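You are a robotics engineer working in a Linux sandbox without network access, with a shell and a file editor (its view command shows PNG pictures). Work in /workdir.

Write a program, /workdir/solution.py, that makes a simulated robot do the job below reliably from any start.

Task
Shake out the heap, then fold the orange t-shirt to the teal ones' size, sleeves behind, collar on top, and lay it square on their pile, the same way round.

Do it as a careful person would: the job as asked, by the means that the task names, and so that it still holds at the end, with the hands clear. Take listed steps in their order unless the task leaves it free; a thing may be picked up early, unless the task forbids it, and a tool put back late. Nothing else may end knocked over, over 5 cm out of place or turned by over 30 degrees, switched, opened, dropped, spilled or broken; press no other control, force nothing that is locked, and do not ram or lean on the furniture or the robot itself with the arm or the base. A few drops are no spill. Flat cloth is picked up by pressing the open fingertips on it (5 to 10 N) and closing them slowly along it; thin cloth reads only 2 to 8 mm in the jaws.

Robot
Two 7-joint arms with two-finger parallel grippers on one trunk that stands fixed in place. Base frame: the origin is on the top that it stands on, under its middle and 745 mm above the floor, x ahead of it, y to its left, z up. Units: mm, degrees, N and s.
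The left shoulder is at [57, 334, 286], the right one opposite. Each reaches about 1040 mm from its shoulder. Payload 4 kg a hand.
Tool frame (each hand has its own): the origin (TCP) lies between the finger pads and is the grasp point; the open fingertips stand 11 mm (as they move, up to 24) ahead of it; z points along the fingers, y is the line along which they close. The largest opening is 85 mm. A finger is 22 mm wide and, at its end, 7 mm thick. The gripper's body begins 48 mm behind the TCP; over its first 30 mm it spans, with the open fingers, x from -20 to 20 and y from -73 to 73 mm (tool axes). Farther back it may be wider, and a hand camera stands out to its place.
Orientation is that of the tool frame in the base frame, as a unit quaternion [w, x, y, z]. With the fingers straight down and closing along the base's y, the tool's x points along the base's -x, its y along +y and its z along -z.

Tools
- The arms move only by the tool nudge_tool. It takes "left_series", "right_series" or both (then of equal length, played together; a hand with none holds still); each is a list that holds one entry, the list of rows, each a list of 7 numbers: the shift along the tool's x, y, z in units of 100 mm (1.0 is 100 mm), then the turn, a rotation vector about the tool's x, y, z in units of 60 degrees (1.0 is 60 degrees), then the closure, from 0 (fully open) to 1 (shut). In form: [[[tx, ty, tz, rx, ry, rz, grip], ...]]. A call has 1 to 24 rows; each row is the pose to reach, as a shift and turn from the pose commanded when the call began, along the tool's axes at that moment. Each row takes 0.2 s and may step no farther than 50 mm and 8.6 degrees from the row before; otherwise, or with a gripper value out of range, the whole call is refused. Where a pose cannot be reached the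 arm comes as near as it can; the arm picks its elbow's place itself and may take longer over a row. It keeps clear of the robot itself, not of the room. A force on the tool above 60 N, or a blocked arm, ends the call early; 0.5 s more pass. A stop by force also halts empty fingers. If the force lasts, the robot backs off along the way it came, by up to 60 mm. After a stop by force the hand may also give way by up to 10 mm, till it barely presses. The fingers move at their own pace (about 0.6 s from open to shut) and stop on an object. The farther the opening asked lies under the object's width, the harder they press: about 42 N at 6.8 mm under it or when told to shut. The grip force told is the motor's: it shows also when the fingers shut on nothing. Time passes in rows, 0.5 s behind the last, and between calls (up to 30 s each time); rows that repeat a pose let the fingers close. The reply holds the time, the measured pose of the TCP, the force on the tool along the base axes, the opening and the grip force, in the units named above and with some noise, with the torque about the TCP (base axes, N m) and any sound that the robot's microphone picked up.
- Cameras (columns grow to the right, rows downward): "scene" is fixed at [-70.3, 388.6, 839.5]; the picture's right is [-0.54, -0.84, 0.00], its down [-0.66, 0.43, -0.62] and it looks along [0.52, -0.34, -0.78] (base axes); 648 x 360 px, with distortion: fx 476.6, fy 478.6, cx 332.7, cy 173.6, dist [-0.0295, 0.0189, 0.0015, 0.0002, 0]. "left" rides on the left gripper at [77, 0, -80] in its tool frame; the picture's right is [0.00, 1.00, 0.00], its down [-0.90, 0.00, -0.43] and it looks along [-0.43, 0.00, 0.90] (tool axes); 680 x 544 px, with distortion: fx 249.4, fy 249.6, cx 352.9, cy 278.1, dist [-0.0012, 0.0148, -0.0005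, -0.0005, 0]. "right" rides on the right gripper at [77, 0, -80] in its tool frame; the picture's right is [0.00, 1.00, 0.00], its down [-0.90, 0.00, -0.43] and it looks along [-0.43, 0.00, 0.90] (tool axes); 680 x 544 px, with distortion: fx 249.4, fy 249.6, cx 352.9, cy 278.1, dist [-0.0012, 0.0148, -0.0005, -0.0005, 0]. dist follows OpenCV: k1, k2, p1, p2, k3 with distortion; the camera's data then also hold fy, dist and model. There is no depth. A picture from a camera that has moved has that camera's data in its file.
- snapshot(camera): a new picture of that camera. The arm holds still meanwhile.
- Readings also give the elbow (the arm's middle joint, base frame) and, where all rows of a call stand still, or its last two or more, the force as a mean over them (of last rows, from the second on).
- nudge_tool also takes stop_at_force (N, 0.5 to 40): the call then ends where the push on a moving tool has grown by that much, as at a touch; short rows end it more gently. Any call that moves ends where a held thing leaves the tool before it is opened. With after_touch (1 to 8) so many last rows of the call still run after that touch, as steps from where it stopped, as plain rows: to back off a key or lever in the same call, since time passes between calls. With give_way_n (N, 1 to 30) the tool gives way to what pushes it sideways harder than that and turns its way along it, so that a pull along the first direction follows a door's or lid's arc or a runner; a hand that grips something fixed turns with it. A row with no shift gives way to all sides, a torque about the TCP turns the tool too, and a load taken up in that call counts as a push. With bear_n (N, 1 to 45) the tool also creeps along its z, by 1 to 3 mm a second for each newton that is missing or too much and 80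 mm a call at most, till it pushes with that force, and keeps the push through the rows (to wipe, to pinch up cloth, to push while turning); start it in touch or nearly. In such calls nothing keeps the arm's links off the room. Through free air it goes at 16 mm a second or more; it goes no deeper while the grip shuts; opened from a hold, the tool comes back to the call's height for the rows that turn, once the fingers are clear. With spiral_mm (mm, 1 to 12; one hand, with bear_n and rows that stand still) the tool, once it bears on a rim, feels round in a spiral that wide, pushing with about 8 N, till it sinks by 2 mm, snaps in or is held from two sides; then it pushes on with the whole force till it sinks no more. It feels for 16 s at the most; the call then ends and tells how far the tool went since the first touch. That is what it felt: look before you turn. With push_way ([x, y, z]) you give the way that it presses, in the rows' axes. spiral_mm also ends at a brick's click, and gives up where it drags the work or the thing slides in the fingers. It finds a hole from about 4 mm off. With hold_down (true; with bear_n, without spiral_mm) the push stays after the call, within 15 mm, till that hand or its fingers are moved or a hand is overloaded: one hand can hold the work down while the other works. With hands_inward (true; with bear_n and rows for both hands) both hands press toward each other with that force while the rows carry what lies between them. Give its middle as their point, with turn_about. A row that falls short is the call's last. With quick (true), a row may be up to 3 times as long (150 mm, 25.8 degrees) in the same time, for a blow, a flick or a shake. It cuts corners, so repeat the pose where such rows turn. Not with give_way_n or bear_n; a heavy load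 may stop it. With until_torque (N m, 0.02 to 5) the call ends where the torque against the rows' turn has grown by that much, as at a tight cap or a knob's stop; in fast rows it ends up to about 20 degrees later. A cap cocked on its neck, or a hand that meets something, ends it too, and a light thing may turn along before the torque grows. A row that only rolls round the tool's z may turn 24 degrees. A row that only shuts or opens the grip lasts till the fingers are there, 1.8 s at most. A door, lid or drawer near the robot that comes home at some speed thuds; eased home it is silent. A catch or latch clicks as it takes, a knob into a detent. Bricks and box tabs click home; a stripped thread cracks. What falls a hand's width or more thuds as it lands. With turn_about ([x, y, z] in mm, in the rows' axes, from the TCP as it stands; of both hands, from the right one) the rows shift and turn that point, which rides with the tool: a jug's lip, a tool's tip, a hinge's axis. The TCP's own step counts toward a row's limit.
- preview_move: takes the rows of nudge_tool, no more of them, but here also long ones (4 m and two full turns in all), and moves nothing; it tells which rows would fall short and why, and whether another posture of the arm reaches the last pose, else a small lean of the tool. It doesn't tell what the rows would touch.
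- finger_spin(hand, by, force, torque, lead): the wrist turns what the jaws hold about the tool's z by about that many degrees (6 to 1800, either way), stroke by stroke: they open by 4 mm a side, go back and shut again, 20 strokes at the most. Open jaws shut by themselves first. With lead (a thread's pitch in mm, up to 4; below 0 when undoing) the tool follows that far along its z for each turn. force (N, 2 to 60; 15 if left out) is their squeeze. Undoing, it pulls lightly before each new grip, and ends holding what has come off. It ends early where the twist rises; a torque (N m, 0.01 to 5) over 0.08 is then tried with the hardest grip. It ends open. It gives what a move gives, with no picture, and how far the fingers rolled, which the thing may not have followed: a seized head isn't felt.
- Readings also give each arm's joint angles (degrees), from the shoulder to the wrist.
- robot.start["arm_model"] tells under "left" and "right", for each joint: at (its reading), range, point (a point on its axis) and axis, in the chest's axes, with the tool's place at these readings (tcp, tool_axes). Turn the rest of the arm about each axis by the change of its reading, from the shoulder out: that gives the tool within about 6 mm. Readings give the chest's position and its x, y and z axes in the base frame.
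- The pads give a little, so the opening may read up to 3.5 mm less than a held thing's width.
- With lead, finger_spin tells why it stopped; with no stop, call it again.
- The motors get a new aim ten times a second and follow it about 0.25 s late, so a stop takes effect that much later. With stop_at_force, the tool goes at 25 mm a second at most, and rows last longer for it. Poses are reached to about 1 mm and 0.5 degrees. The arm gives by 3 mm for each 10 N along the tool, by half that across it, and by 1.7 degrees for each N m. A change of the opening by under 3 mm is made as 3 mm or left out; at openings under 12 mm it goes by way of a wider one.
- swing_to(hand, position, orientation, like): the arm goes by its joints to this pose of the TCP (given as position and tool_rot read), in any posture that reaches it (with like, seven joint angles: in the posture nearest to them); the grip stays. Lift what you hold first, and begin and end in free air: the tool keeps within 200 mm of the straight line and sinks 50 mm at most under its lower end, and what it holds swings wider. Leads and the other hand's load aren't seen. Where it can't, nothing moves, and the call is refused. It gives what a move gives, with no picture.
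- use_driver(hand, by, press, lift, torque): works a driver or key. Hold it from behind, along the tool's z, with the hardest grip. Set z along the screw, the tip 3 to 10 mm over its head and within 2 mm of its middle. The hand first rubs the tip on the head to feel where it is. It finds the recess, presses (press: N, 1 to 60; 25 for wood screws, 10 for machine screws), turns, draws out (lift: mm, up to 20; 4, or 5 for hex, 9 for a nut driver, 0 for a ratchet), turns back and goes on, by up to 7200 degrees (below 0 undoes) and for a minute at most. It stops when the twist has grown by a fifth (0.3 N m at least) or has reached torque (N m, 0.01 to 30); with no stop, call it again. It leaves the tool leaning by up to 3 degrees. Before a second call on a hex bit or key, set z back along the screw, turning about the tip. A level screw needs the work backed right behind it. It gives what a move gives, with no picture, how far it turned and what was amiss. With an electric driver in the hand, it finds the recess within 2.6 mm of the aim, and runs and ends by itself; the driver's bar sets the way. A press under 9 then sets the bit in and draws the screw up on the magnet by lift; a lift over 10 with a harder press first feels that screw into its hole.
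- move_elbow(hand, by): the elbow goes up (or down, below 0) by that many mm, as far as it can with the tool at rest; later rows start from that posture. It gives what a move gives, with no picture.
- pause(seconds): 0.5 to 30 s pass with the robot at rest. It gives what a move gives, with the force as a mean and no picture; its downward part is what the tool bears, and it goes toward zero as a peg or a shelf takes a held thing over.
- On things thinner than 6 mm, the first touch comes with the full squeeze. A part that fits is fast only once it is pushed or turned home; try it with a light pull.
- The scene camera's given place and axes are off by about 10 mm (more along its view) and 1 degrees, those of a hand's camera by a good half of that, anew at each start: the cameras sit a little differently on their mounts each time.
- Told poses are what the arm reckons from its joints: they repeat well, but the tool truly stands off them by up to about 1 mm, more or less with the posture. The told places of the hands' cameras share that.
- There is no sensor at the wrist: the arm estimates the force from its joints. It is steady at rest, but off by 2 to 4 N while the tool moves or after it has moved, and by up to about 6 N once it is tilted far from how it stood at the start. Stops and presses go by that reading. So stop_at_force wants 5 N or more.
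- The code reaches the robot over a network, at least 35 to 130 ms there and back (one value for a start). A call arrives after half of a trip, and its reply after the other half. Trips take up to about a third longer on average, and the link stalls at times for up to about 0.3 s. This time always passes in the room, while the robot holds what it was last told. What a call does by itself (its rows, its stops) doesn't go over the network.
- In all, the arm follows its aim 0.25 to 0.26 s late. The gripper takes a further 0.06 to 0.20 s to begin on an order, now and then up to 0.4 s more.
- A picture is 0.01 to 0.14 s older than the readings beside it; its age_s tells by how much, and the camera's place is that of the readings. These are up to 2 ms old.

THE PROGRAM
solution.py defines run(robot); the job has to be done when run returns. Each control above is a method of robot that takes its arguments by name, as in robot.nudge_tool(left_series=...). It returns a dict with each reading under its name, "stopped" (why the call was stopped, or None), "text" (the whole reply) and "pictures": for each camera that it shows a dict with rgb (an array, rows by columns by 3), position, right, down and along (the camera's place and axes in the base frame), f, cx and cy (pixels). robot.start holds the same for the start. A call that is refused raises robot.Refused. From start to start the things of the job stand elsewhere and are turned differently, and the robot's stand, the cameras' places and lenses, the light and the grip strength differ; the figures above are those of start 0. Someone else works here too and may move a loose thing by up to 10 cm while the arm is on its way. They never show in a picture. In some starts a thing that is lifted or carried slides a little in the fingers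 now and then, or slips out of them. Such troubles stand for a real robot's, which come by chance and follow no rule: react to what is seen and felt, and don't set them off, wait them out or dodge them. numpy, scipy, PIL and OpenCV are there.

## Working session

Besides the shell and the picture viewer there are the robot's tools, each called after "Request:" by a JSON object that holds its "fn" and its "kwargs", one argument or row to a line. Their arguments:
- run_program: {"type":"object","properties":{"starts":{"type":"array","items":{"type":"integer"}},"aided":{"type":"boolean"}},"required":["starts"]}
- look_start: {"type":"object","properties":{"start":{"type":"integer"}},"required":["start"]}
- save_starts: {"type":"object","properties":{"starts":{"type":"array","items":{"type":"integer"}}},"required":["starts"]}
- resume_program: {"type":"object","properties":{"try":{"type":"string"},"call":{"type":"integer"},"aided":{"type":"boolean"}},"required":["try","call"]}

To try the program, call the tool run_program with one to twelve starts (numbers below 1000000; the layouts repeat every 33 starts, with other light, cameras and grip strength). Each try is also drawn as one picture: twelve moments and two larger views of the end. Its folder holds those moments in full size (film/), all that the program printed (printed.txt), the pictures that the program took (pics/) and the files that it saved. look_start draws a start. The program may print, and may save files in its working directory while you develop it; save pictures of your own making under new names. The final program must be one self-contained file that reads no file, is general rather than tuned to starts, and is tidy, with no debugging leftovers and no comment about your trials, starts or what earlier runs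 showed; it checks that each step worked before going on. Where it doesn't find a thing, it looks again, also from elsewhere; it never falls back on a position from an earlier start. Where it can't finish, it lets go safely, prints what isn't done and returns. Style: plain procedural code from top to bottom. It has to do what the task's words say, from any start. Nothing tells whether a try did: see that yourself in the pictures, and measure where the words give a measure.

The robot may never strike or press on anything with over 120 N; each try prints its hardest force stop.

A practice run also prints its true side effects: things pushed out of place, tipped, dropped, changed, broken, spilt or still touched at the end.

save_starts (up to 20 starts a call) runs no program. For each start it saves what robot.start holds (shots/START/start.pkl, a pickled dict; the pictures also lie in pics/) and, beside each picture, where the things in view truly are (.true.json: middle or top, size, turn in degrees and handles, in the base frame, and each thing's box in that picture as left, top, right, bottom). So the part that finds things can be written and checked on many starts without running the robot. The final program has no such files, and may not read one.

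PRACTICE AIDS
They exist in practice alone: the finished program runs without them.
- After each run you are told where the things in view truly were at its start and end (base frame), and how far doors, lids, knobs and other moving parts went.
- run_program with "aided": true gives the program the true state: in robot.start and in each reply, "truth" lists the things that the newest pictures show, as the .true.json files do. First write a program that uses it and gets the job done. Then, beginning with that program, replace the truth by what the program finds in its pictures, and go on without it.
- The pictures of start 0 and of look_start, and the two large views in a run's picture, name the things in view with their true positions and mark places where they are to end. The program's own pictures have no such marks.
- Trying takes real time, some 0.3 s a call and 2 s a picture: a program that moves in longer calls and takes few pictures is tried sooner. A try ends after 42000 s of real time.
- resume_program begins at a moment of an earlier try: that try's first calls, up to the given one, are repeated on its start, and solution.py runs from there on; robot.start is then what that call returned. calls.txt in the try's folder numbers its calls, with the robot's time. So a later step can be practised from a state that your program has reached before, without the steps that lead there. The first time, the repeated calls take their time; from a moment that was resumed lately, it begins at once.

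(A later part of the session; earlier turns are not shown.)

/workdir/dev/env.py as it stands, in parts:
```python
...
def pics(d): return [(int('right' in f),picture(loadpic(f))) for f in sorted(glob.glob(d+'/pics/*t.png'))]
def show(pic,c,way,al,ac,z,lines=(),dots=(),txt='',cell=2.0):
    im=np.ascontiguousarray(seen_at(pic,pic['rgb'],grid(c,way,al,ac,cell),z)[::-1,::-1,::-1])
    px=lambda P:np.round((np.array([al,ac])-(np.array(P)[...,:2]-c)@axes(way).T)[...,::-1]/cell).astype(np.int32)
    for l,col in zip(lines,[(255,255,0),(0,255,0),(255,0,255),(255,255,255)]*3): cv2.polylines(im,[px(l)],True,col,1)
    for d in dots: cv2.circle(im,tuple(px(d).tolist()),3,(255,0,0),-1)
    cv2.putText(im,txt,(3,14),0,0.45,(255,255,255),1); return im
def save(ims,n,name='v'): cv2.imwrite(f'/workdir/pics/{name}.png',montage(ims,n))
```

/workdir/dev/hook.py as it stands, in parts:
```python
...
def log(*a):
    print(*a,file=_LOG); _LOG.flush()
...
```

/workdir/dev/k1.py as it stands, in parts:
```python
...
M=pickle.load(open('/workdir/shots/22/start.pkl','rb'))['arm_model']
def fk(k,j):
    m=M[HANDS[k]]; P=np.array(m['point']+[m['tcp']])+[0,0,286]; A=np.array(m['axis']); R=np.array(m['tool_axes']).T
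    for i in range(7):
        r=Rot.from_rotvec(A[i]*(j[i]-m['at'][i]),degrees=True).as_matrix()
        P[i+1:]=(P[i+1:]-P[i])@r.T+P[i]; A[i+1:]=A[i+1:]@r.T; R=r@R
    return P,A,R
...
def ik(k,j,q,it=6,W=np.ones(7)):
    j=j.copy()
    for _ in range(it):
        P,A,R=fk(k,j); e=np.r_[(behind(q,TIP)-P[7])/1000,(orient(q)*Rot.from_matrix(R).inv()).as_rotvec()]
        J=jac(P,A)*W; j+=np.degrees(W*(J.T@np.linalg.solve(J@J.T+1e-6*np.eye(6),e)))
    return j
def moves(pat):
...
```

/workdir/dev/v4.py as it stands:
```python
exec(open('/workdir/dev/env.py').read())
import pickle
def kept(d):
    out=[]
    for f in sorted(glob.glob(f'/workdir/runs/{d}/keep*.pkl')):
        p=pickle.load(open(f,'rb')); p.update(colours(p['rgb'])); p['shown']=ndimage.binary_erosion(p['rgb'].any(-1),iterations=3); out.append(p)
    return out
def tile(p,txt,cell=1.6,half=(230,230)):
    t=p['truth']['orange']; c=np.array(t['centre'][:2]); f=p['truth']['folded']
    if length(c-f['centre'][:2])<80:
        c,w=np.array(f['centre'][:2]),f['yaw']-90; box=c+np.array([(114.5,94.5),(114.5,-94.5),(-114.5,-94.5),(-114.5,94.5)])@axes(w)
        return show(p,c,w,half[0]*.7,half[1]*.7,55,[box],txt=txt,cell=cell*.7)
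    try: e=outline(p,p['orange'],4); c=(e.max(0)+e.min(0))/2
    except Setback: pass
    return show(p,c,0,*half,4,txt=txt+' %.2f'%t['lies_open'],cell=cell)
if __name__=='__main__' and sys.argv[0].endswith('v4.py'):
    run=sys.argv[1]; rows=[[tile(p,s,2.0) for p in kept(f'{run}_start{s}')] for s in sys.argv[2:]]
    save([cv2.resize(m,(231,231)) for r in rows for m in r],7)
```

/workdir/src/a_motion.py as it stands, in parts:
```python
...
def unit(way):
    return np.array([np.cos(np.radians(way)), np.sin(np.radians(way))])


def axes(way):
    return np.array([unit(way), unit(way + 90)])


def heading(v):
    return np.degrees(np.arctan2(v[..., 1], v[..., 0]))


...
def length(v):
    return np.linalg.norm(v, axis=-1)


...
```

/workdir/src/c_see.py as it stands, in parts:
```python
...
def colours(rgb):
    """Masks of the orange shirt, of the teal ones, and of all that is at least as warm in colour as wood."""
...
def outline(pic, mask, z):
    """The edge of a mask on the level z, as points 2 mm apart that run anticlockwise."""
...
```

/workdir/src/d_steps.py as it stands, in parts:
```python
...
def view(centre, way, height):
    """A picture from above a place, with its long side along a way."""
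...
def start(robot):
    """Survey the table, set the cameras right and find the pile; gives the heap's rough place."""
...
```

View /workdir/pics/v.png

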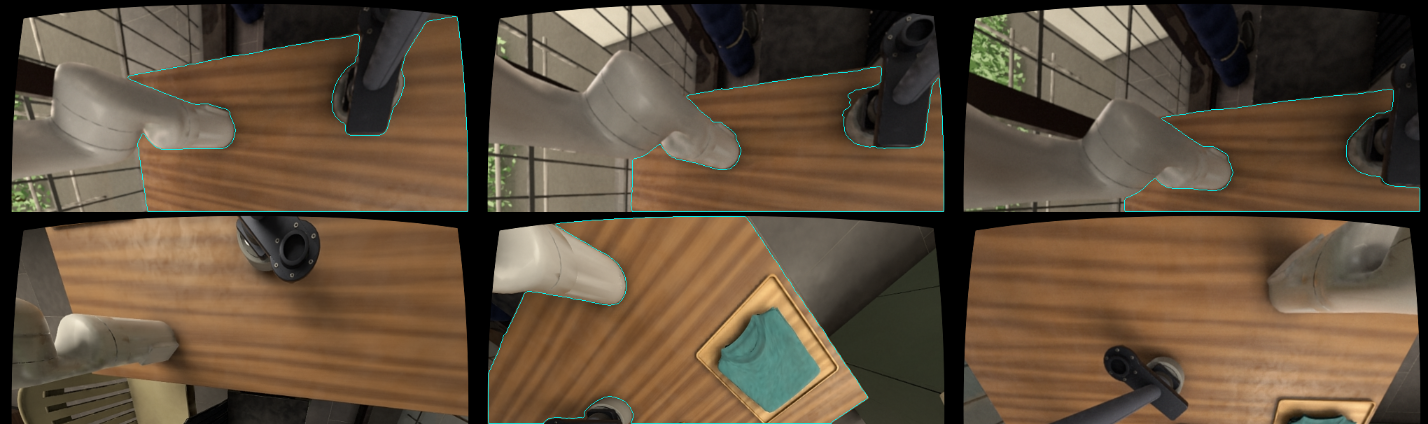

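```bash
cd /workdir
cat dev/k1.py | head -40; head -c 500 runs/011_start76/calls.txt; cat > dev/c5.py <<'EOF'
exec(open('/workdir/dev/v4.py').read())
for d in sorted(glob.glob('/workdir/runs/011_*'))[:12]:
    out={0:[],1:[]}
    for k,p in pics(d):
        r,g,b=np.moveaxis(np.log(cv2.GaussianBlur(p['rgb'].astype(np.float32),(0,0),1)+4),-1,0); o=ndimage.binary_erosion(p['orange'],iterations=3); w=p['warm']&~ndimage.binary_dilation(p['orange'],iterations=3)
        if 3000<o.sum()<60000 and w.sum()>30000: out[k].append([np.median((r-b)[o]),np.percentile((r-b)[o],3),np.median((r-b)[w]),np.percentile((r-b)[w],99),np.median(r[o]),np.median(r[w])])
    for k in (0,1):
        a=np.array(out[k]); print(d[-2:],k,len(a),' '.join('%s %.2f-%.2f'%(n,l,h) for n,l,h in zip(('o','o3','w','w99','Ro','Rw'),a.min(0),a.max(0))))
EOF
python3 dev/c5.py
```

```text
import re,glob,pickle,json,numpy as np
exec(open('/workdir/src/a_motion.py').read())
M=pickle.load(open('/workdir/shots/22/start.pkl','rb'))['arm_model']
def fk(k,j):
    m=M[HANDS[k]]; P=np.array(m['point']+[m['tcp']])+[0,0,286]; A=np.array(m['axis']); R=np.array(m['tool_axes']).T
    for i in range(7):
        r=Rot.from_rotvec(A[i]*(j[i]-m['at'][i]),degrees=True).as_matrix()
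        P[i+1:]=(P[i+1:]-P[i])@r.T+P[i]; A[i+1:]=A[i+1:]@r.T; R=r@R
    return P,A,R
def jac(P,A): return np.vstack([np.cross(A,P[7]-P[:7]).T/1000,A.T])
def ik(k,j,q,it=6,W=np.ones(7)):
    j=j.copy()
    for _ in range(it):
        P,A,R=fk(k,j); e=np.r_[(behind(q,TIP)-P[7])/1000,(orient(q)*Rot.from_matrix(R).inv()).as_rotvec()]
        J=jac(P,A)*W; j+=np.degrees(W*(J.T@np.linalg.solve(J@J.T+1e-6*np.eye(6),e)))
    return j
def moves(pat):
    D=[]
    for f in sorted(glob.glob(pat)):
        prev=None
        for l in open(f):
            m=re.findall(r'\| (\[[^]]*\]) g.*?sw (\d+) j (\[[^]]*\])',l)
            if len(m)!=2: continue
            cur=[(np.array(json.loads(a)+[85],float),np.array(json.loads(b),float),int(s)) for a,s,b in m]
            if prev and 'nudge' in l and '!!' not in l:
                for k in (0,1):
                    if np.abs(cur[k][0]-prev[k][0]).max()>5: D.append((k,prev[k],cur[k]))
            prev=cur
    return D
if __name__=="__main__":
  for k,a,b in moves('/workdir/runs/010_*/log.txt')[:40]:
    j=a[1]
    for q in np.linspace(a[0],b[0],13): j=ik(k,j,q,3)
    print(k,a[0][:4].astype(int),b[0][:4].astype(int),'from',a[1][:3].astype(int),'real',b[1][:3].astype(int),'sim',j[:3].astype(int),'sw',a[2],b[2])
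1 4.0 s swing_to
2 17.9 s swing_to
3 18.7 s nudge_tool
4 18.7 s snapshot
5 18.9 s snapshot
6 21.1 s nudge_tool
7 23.4 s swing_to
8 25.8 s swing_to
9 25.8 s snapshot
10 25.9 s snapshot
11 28.6 s nudge_tool
12 28.6 s snapshot
13 28.8 s snapshot
14 30.6 s nudge_tool
15 31.6 s nudge_tool
16 32.6 s nudge_tool
17 32.6 s snapshot
18 43.0 s nudge_tool
19 44.0 s nudge_tool
20 45.2 s nudge_tool
21 45.2 s snapshot
22 47.5 s nudge_tool
23 48.5 s nudge_tool
24 50.1 s nudge_tool
25 50.2 s preview_move
26 50.266 0 4 o 1.22-1.26 o3 1.06-1.07 w 0.69-0.72 w99 0.82-0.84 Ro 5.07-5.12 Rw 4.81-4.89
66 1 4 o 1.12-1.21 o3 0.85-0.98 w 0.61-0.64 w99 0.75-0.79 Ro 4.72-5.00 Rw 4.70-4.83
67 0 4 o 1.14-1.21 o3 0.96-1.09 w 0.61-0.69 w99 0.76-0.86 Ro 5.18-5.32 Rw 4.95-5.01
67 1 13 o 1.08-1.16 o3 0.83-1.09 w 0.54-0.64 w99 0.70-0.76 Ro 5.02-5.24 Rw 4.77-4.97
68 0 6 o 1.26-1.29 o3 1.02-1.09 w 0.76-0.78 w99 0.91-0.98 Ro 5.17-5.35 Rw 5.00-5.10
68 1 13 o 0.75-1.20 o3 0.67-0.99 w 0.42-0.77 w99 0.87-1.38 Ro 5.08-5.37 Rw 4.42-5.14
72 0 9 o 1.05-1.15 o3 0.89-1.09 w 0.58-0.62 w99 0.67-0.77 Ro 5.03-5.23 Rw 4.76-4.90
72 1 10 o 1.09-1.15 o3 0.86-1.06 w 0.56-0.63 w99 0.67-0.89 Ro 5.04-5.25 Rw 4.79-5.08
74 0 2 o 1.26-1.29 o3 1.02-1.08 w 0.76-0.76 w99 0.89-0.89 Ro 4.99-5.14 Rw 4.78-4.91
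74 1 6 o 0.76-1.32 o3 0.65-1.08 w 0.23-0.76 w99 0.32-0.89 Ro 4.62-5.04 Rw 4.61-4.94
76 0 8 o 1.03-1.13 o3 0.86-1.08 w 0.57-0.61 w99 0.69-0.75 Ro 5.12-5.30 Rw 4.70-5.05
76 1 4 o 1.01-1.11 o3 0.74-0.91 w 0.52-0.55 w99 0.65-0.84 Ro 4.83-5.06 Rw 4.80-4.90
77 0 8 o 1.18-1.27 o3 0.99-1.21 w 0.70-0.74 w99 0.79-0.86 Ro 5.03-5.26 Rw 4.71-4.93
77 1 6 o 0.73-1.24 o3 0.65-1.08 w 0.19-0.71 w99 0.82-1.30 Ro 4.79-5.14 Rw 4.43-4.93
79 0 17 o 1.29-1.41 o3 1.05-1.24 w 0.76-0.83 w99 0.91-1.01 Ro 5.15-5.35 Rw 4.86-5.04
79 1 12 o 1.11-1.23 o3 0.79-1.10 w 0.59-0.65 w99 0.72-0.80 Ro 5.03-5.30 Rw 4.86-5.12
80 0 5 o 1.06-1.15 o3 0.82-1.05 w 0.56-0.59 w99 0.69-0.77 Ro 4.82-4.97 Rw 4.58-4.62
80 1 14 o 1.13-1.20 o3 0.87-1.15 w 0.55-0.64 w99 0.71-0.82 Ro 4.88-5.07 Rw 4.62-4.86
82 0 6 o 1.09-1.20 o3 0.91-1.14 w 0.61-0.65 w99 0.73-0.79 Ro 4.90-5.16 Rw 4.60-4.81
82 1 16 o 1.35-1.45 o3 1.11-1.33 w 0.78-0.87 w99 0.93-1.14 Ro 4.93-5.21 Rw 4.67-4.93
85 0 3 o 1.25-1.29 o3 0.96-1.08 w 0.66-0.68 w99 0.83-0.85 Ro 5.07-5.10 Rw 4.74-4.86
85 1 6 o 1.13-1.21 o3 0.87-0.93 w 0.59-0.63 w99 0.77-0.83 Ro 4.93-5.05 Rw 4.75-4.96
87 0 3 o 1.10-1.14 o3 0.86-0.90 w 0.57-0.61 w99 0.70-0.71 Ro 4.94-5.01 Rw 4.74-4.75
87 1 6 o 1.05-1.15 o3 0.82-0.89 w 0.53-0.57 w99 0.66-0.67 Ro 5.01-5.14 Rw 4.86-4.98
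```

```bash
cd /workdir && cat > dev/k3.py <<'EOF'
__name__='x'; exec(open('/workdir/dev/k1.py').read())
print(np.round(M['right']['point']).tolist(), pickle.load(open('/workdir/shots/22/start.pkl','rb'))['right_elbow'])
E=[]
for k,a,b in moves('/workdir/runs/011_*/log.txt')[::2]:
    j=a[1]
    for q in np.linspace(a[0],b[0],9): j=ik(k,j,q,2)
    e=length(fk(k,j)[0][3]-fk(k,b[1])[0][3]); E.append((e,b[2],min(a[1][1],b[1][1]),min(a[1][5],b[1][5]),length(a[0][:3]-b[0][:3])))
E=np.array(E); print(len(E),np.percentile(E[:,0],[50,90,97,100]).round()); print(E[np.argsort(-E[:,0])[:14]].round().astype(int).tolist())
j=np.array([24,46,1,94,-2,40,-57.])
for q in np.linspace([519,-124,5,145,1,-1,0],[454,-212,56,145,-14,-24,0],12): j=ik(1,j,q,2)
print(j.round())
EOF
python3 dev/k3.py; cat > dev/v6.py <<'EOF'
exec(open('/workdir/dev/v4.py').read())
ims=[]
for a in sys.argv[2:]:
    s,i=a.split(':'); p=kept(f'{sys.argv[1]}_start{s}')[int(i)]; t=p['truth']['orange']; hem=np.array(t['own_corners'])[:2,:2].mean(0); n=np.array(t['neck'][:2]); f=p['truth']['folded']
    if length(np.array(t['centre'][:2])-f['centre'][:2])<80: ims.append(tile(p,a,1.0,(200,200))); continue
    w=heading(n-hem); ims.append(show(p,n-unit(w)*90,w,160,160,12,dots=np.array(t['own_corners']+[t['neck']]),txt=a+' top %d'%t['top_z'],cell=0.8))
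save([cv2.resize(m,(401,401)) for m in ims],4)
EOF
python3 dev/v6.py 011 72:4 67:4 80:4 82:5 72:6 67:5 80:5 77:4
```

```text
[[60.0, -330.0, -128.0], [58.0, -335.0, 0.0], [132.0, -377.0, 192.0], [214.0, -409.0, 384.0], [362.0, -541.0, 320.0], [436.0, -610.0, 288.0], [436.0, -610.0, 121.0]] [214.0, -409.0, 668.9]
557 [  3.  31.  66. 285.]
[[285, 13, 9, 40, 213], [136, 32, -20, 92, 128], [121, 8, 4, 16, 631], [102, 25, 16, 87, 165], [97, 31, -20, 90, 42], [94, 17, 13, 42, 223], [93, 38, 32, 69, 178], [93, 32, 22, 84, 105], [90, 27, 14, 85, 158], [84, 26, 21, 73, 142], [75, 18, 16, 45, 106], [72, 20, 16, 63, 104], [71, 13, 30, 21, 631], [70, 14, 14, 67, 141]]
[-32.  38. -40. 129. -11.   6. -23.]
```

View /workdir/pics/v.png

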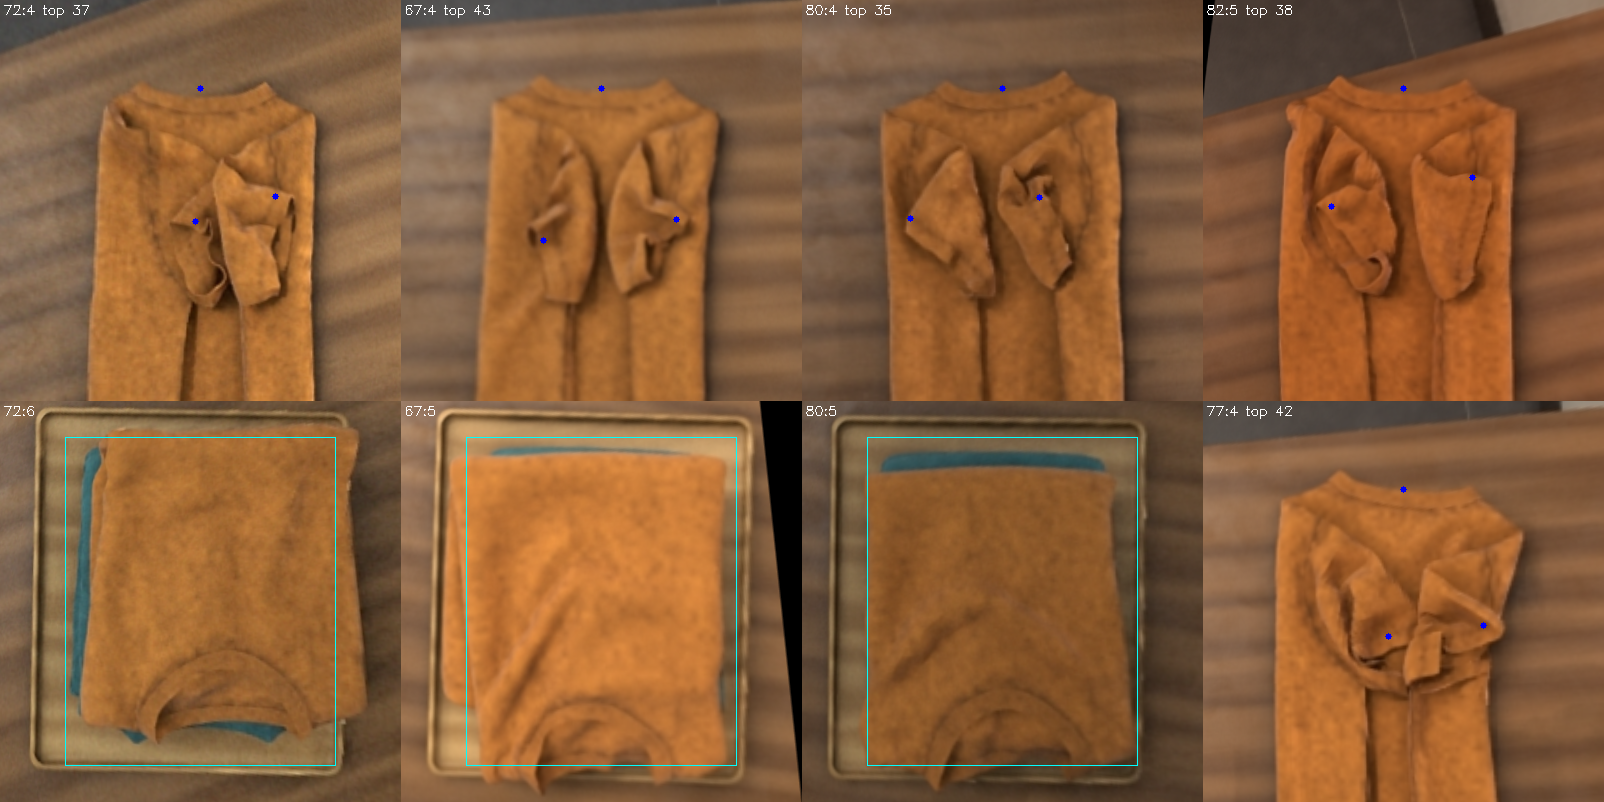

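```bash
cd /workdir
cat > dev/v7.py <<'EOF'
exec(open('/workdir/dev/v4.py').read())
def extreme(edge, way, slack=1.5):
    reach = edge @ unit(way); return edge[reach > reach.max() - slack].mean(0)
for s in (67,72,80,82,76,77,79,85,87,66):
    K=kept(f'011_start{s}'); p=K[0]; e=np.array(p['truth']['orange']['own_corners'][2:])[:,:2]; w=heading(e[0]-e[1])-90
    edge=(outline(p,p['orange'],10)-e.mean(0))@axes(w).T; out=[]
    for slack in (12,22):
        way=max(range(0,180),key=lambda a:np.ptp(edge@unit(a)))
        for _ in range(5):
            g=np.array([extreme(edge,way+t,slack) for t in (0,180)]); way=heading(g[0]-g[1])
        out.append(g.round().astype(int).tolist())
    T=[json.loads(l.split('TRUTH')[1]) for l in open(f'/workdir/runs/011_start{s}/log.txt') if 'snapshot scene' in l]
    h=[np.array(t['own_corners']).astype(int).tolist() for t in (T[0] if T else []) if 'orange' in t['name']]
    print(s,out,h[:1])
    if len(K)>2 and s!=79:
        p=K[1]; c=np.array(p['truth']['orange']['own_corners']); ed=outline(p,p['orange'],4).astype(np.float32)
        print('    spread hem corners z',c[:2,2],'inside',[round(cv2.pointPolygonTest(ed,tuple(x[:2]),True)) for x in c[:2]],'d',length(c[0]-c[1]).round(), 'flat', np.array(K[2]['truth']['orange']['own_corners'])[:,2], K[2]['truth']['orange']['top_z'])
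EOF
python3 dev/v7.py | sed 's/, /,/g'; python3 - <<'EOF'
import json
last=None
for l in open('/workdir/runs/011_start77/log.txt'):
    if l.startswith(('STEP','rim','slid')): print(l.strip()[:80])
    if 'TRUTH' in l:
        for t in json.loads(l.split('TRUTH')[1]) or []:
            if 'linen' in t['name'] and t['centre']!=last: last=t['centre']; print(l[:20],last,t['yaw'])
EOF
grep -hE "^(rim|slid)" runs/011_start6[68]/log.txt | cut -c1-60
```

```text
67 [[[-6,114],[63,-109]],[[-5,109],[50,-109]]] [[[381,-56,60],[413,193,107],[374,222,290],[370,-209,323]]]
    spread hem corners z [6. 2.] inside [-3,18] d 275.0 flat [4. 2. 1. 1.] 40.0
72 [[[-6,114],[63,-107]],[[-4,110],[47,-107]]] [[[361,-103,51],[422,169,76],[413,224,288],[333,-223,309]]]
    spread hem corners z [8. 4.] inside [-1,0] d 295.0 flat [10. 10.  1.  1.] 29.0
80 [[[-6,114],[64,-107]],[[-6,110],[49,-107]]] [[[388,-48,61],[418,221,133],[407,220,309],[360,-215,326]]]
    spread hem corners z [2. 2.] inside [-2,9] d 292.0 flat [2. 2. 1. 1.] 31.0
82 [[[-5,115],[63,-108]],[[-3,111],[49,-108]]] [[[379,-50,52],[417,194,95],[382,216,285],[361,-205,322]]]
    spread hem corners z [9. 2.] inside [5,8] d 261.0 flat [11.  2.  1.  1.] 27.0
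76 [[[-3,119],[61,-108]],[[-3,115],[49,-108]]] [[[386,-106,73],[440,168,118],[413,200,299],[358,-227,281]]]
    spread hem corners z [3. 2.] inside [7,12] d 272.0 flat [5. 2. 1. 1.] 28.0
77 [[[-6,117],[71,-109]],[[-5,113],[51,-110]]] [[[366,-55,46],[456,204,95],[456,210,285],[296,-188,325]]]
    spread hem corners z [ 3. 11.] inside [-3,8] d 306.0 flat [ 5. 11.  1.  1.] 41.0
79 [[[-6,116],[65,-109]],[[-5,112],[50,-109]]] [[[426,-40,102],[395,77,127],[353,123,372],[374,-134,256]]]
85 [[[-6,116],[61,-108]],[[-6,111],[49,-107]]] []
87 [[[-5,113],[59,-110]],[[-3,109],[48,-110]]] []
66 [[[-6,116],[64,-109]],[[-5,111],[50,-109]]] []
17 snapshot left TRU [545.0, 73.0, 6.0] 63.0
STEP shake
STEP hem
59 snapshot scene TR [538.0, 76.0, 6.0] 61.0
STEP side
STEP side
STEP drape
rim 0 133.44037628173828 0.6765330676462611
rim 90 118.15274810791016 0.5538872709588327
rim 180 142.44037628173828 0.9279991088630744
rim 270 117.15274810791016 0.5115341736303067
slid [-8.74543764 -5.7192383 ] -1.56634521484375
rim 0 132.76275634765625 0.5147169158410279
rim 90 116.81693267822266 0.747194518149751
rim 180 143.76275634765625 0.5971599028302279
rim 270 120.81693267822266 0.5167964428298006
slid [-4.24246217 -8.54405215] 1.8415184020996094
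```

```bash
cd /workdir && for s in 72 79; do grep -E "STEP|nudge|unmoved" runs/011_start$s/log.txt | awk '/STEP/{t=$2} /unmoved/{u=3;next} /nudge/&&u>0{ if(u==3||t=="carry3") print t,$0; u--}' | sed -E 's/ sw [0-9]+ j \[[^]]*\]//g; s/, /,/g; s/[0-9]+ nudge_tool //' | cut -c1-170 | tail -$([ $s = 72 ] && echo 8 || echo 3); done; grep -h "!!" runs/011_*/log.txt | sed 's/.*!!//' | cut -c1-110 | sed -E 's/[0-9]+/N/g' | sort | uniq -c; grep -hE "REFUSED|preview.*short" runs/011_*/log.txt | cut -c1-150 | sed -E 's/[0-9]+/N/g'| sort | uniq -c; grep -c swing_to runs/011_*/log.txt | cut -d: -f2 | xargs; for s in 67 72 80 82 76 77 66; do grep -m1 -o "{'centre.*top[^}]*}" runs/011_start$s/log.txt | sed -E 's/(\.[0-9])[0-9]+/\1/g; s/array|np.float64//g'; done
```

```text
shake t=65.2 real 419 | [314,44,4,110,1,-1] g 4.7 F [2,0,5] | [423,-129,4,290,5,-13] g 5.2 F [-1,-2,8]
hem t=94.6 real 1218 | [353,96,2,80,-1,-5] g 5.7 F [3,0,6] | [307,-163,3,259,2,9] g 5.7 F [2,1,10]
side t=129.8 real 1753 | [179,134,3,154,13,-7] g 4.4 F [-1,-1,17] | [489,58,2,158,0,0] g 7.3 F [-2,-2,4]
side t=159.0 real 2086 | [73,-129,1,158,1,-1] g 2.9 F [2,2,6] | [357,-280,3,159,8,-3] g 5.7 F [0,2,9]
half t=199.0 real 2401 | [499,-90,3,248,0,0] g 7.3 F [-1,2,6] | [447,-213,4,69,0,-3] g 7.3 F [-2,-1,8]
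carry3 t=228.7 real 2760 | [291,-8,8,244,11,21] g 8.1 F [-1,-1,16] | [237,-135,7,256,2,10] g 8.1 F [-5,0,15]
carry3 t=233.3 real 2926 | [241,405,276,248,25,8] g 7.5 F [0,-3,-1] | [191,276,276,250,-2,-5] g 7.5 F [1,0,-2]
carry3 t=236.1 real 3033 | [475,312,62,249,31,-10] g 7.3 F [0,-2,0] | [423,184,61,249,12,-16] g 7.5 F [-2,-2,0]
carry3 t=319.4 real 3865 | [310,89,9,273,1,-5] g 5.2 F [-4,0,16] | [309,-86,5,280,4,-4] g 6.0 F [-1,-1,8]
carry3 t=324.5 real 4001 | [247,543,277,250,17,5] g 3.6 F [1,1,-1] | [184,377,279,250,7,-17] g 5.6 F [0,0,0]
carry3 t=328.1 real 4105 | [480,454,62,249,29,-10] g 3.6 F [0,0,-1] | [416,287,62,249,19,-16] g 5.6 F [-2,0,0]
      1  ["left hand out of reach, approached as far as the arm can: row N (row N: the arm would meet the robot's body
      4  ["stopped in row N (left hand): the force on the tool changed by as much as was asked; the commanded pose now
      3  ["stopped in row N (right hand): the force on the tool changed by as much as was asked; the commanded pose no
      1  ['stopped in row N (left hand): the held thing left the tool; the commanded pose is now the measured one']
      2  ['stopped in row N (right hand): the held thing left the tool; the commanded pose is now the measured one']
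      1  ['the right upper arm leant on something, up to N N', 'hardest press of base, trunk or arm so far: N N', 
      2 REFUSED swing_to it found no way there; nothing moved
6 14 30 19 5 13 13 32 13 19 4 6
{'centre': ([355.2, 250.8]), 'way': 6.2, 'half': ([109.5,  90.5]), 'top': (40.0)}
{'centre': ([370.1, 294.5]), 'way': -22.3, 'half': ([110.2,  91.8]), 'top': (38.0)}
{'centre': ([437.3, 309.2]), 'way': 6.4, 'half': ([109.9,  91.7]), 'top': (35.0)}
{'centre': ([321.1, 279.1]), 'way': -0.3, 'half': ([110.0,  91.1]), 'top': (40.0)}
{'centre': ([284.0, 309.9]), 'way': -3.9, 'half': ([110.2  ,  91.2]), 'top': (43.0)}
{'centre': ([542.7  ,  66.8]), 'way': -26.3, 'half': ([108.6,  90.4]), 'top': (45.0)}
{'centre': ([469.2, 209.2]), 'way': -19.1, 'half': ([108.4,  90.1]), 'top': (42.0)}
```

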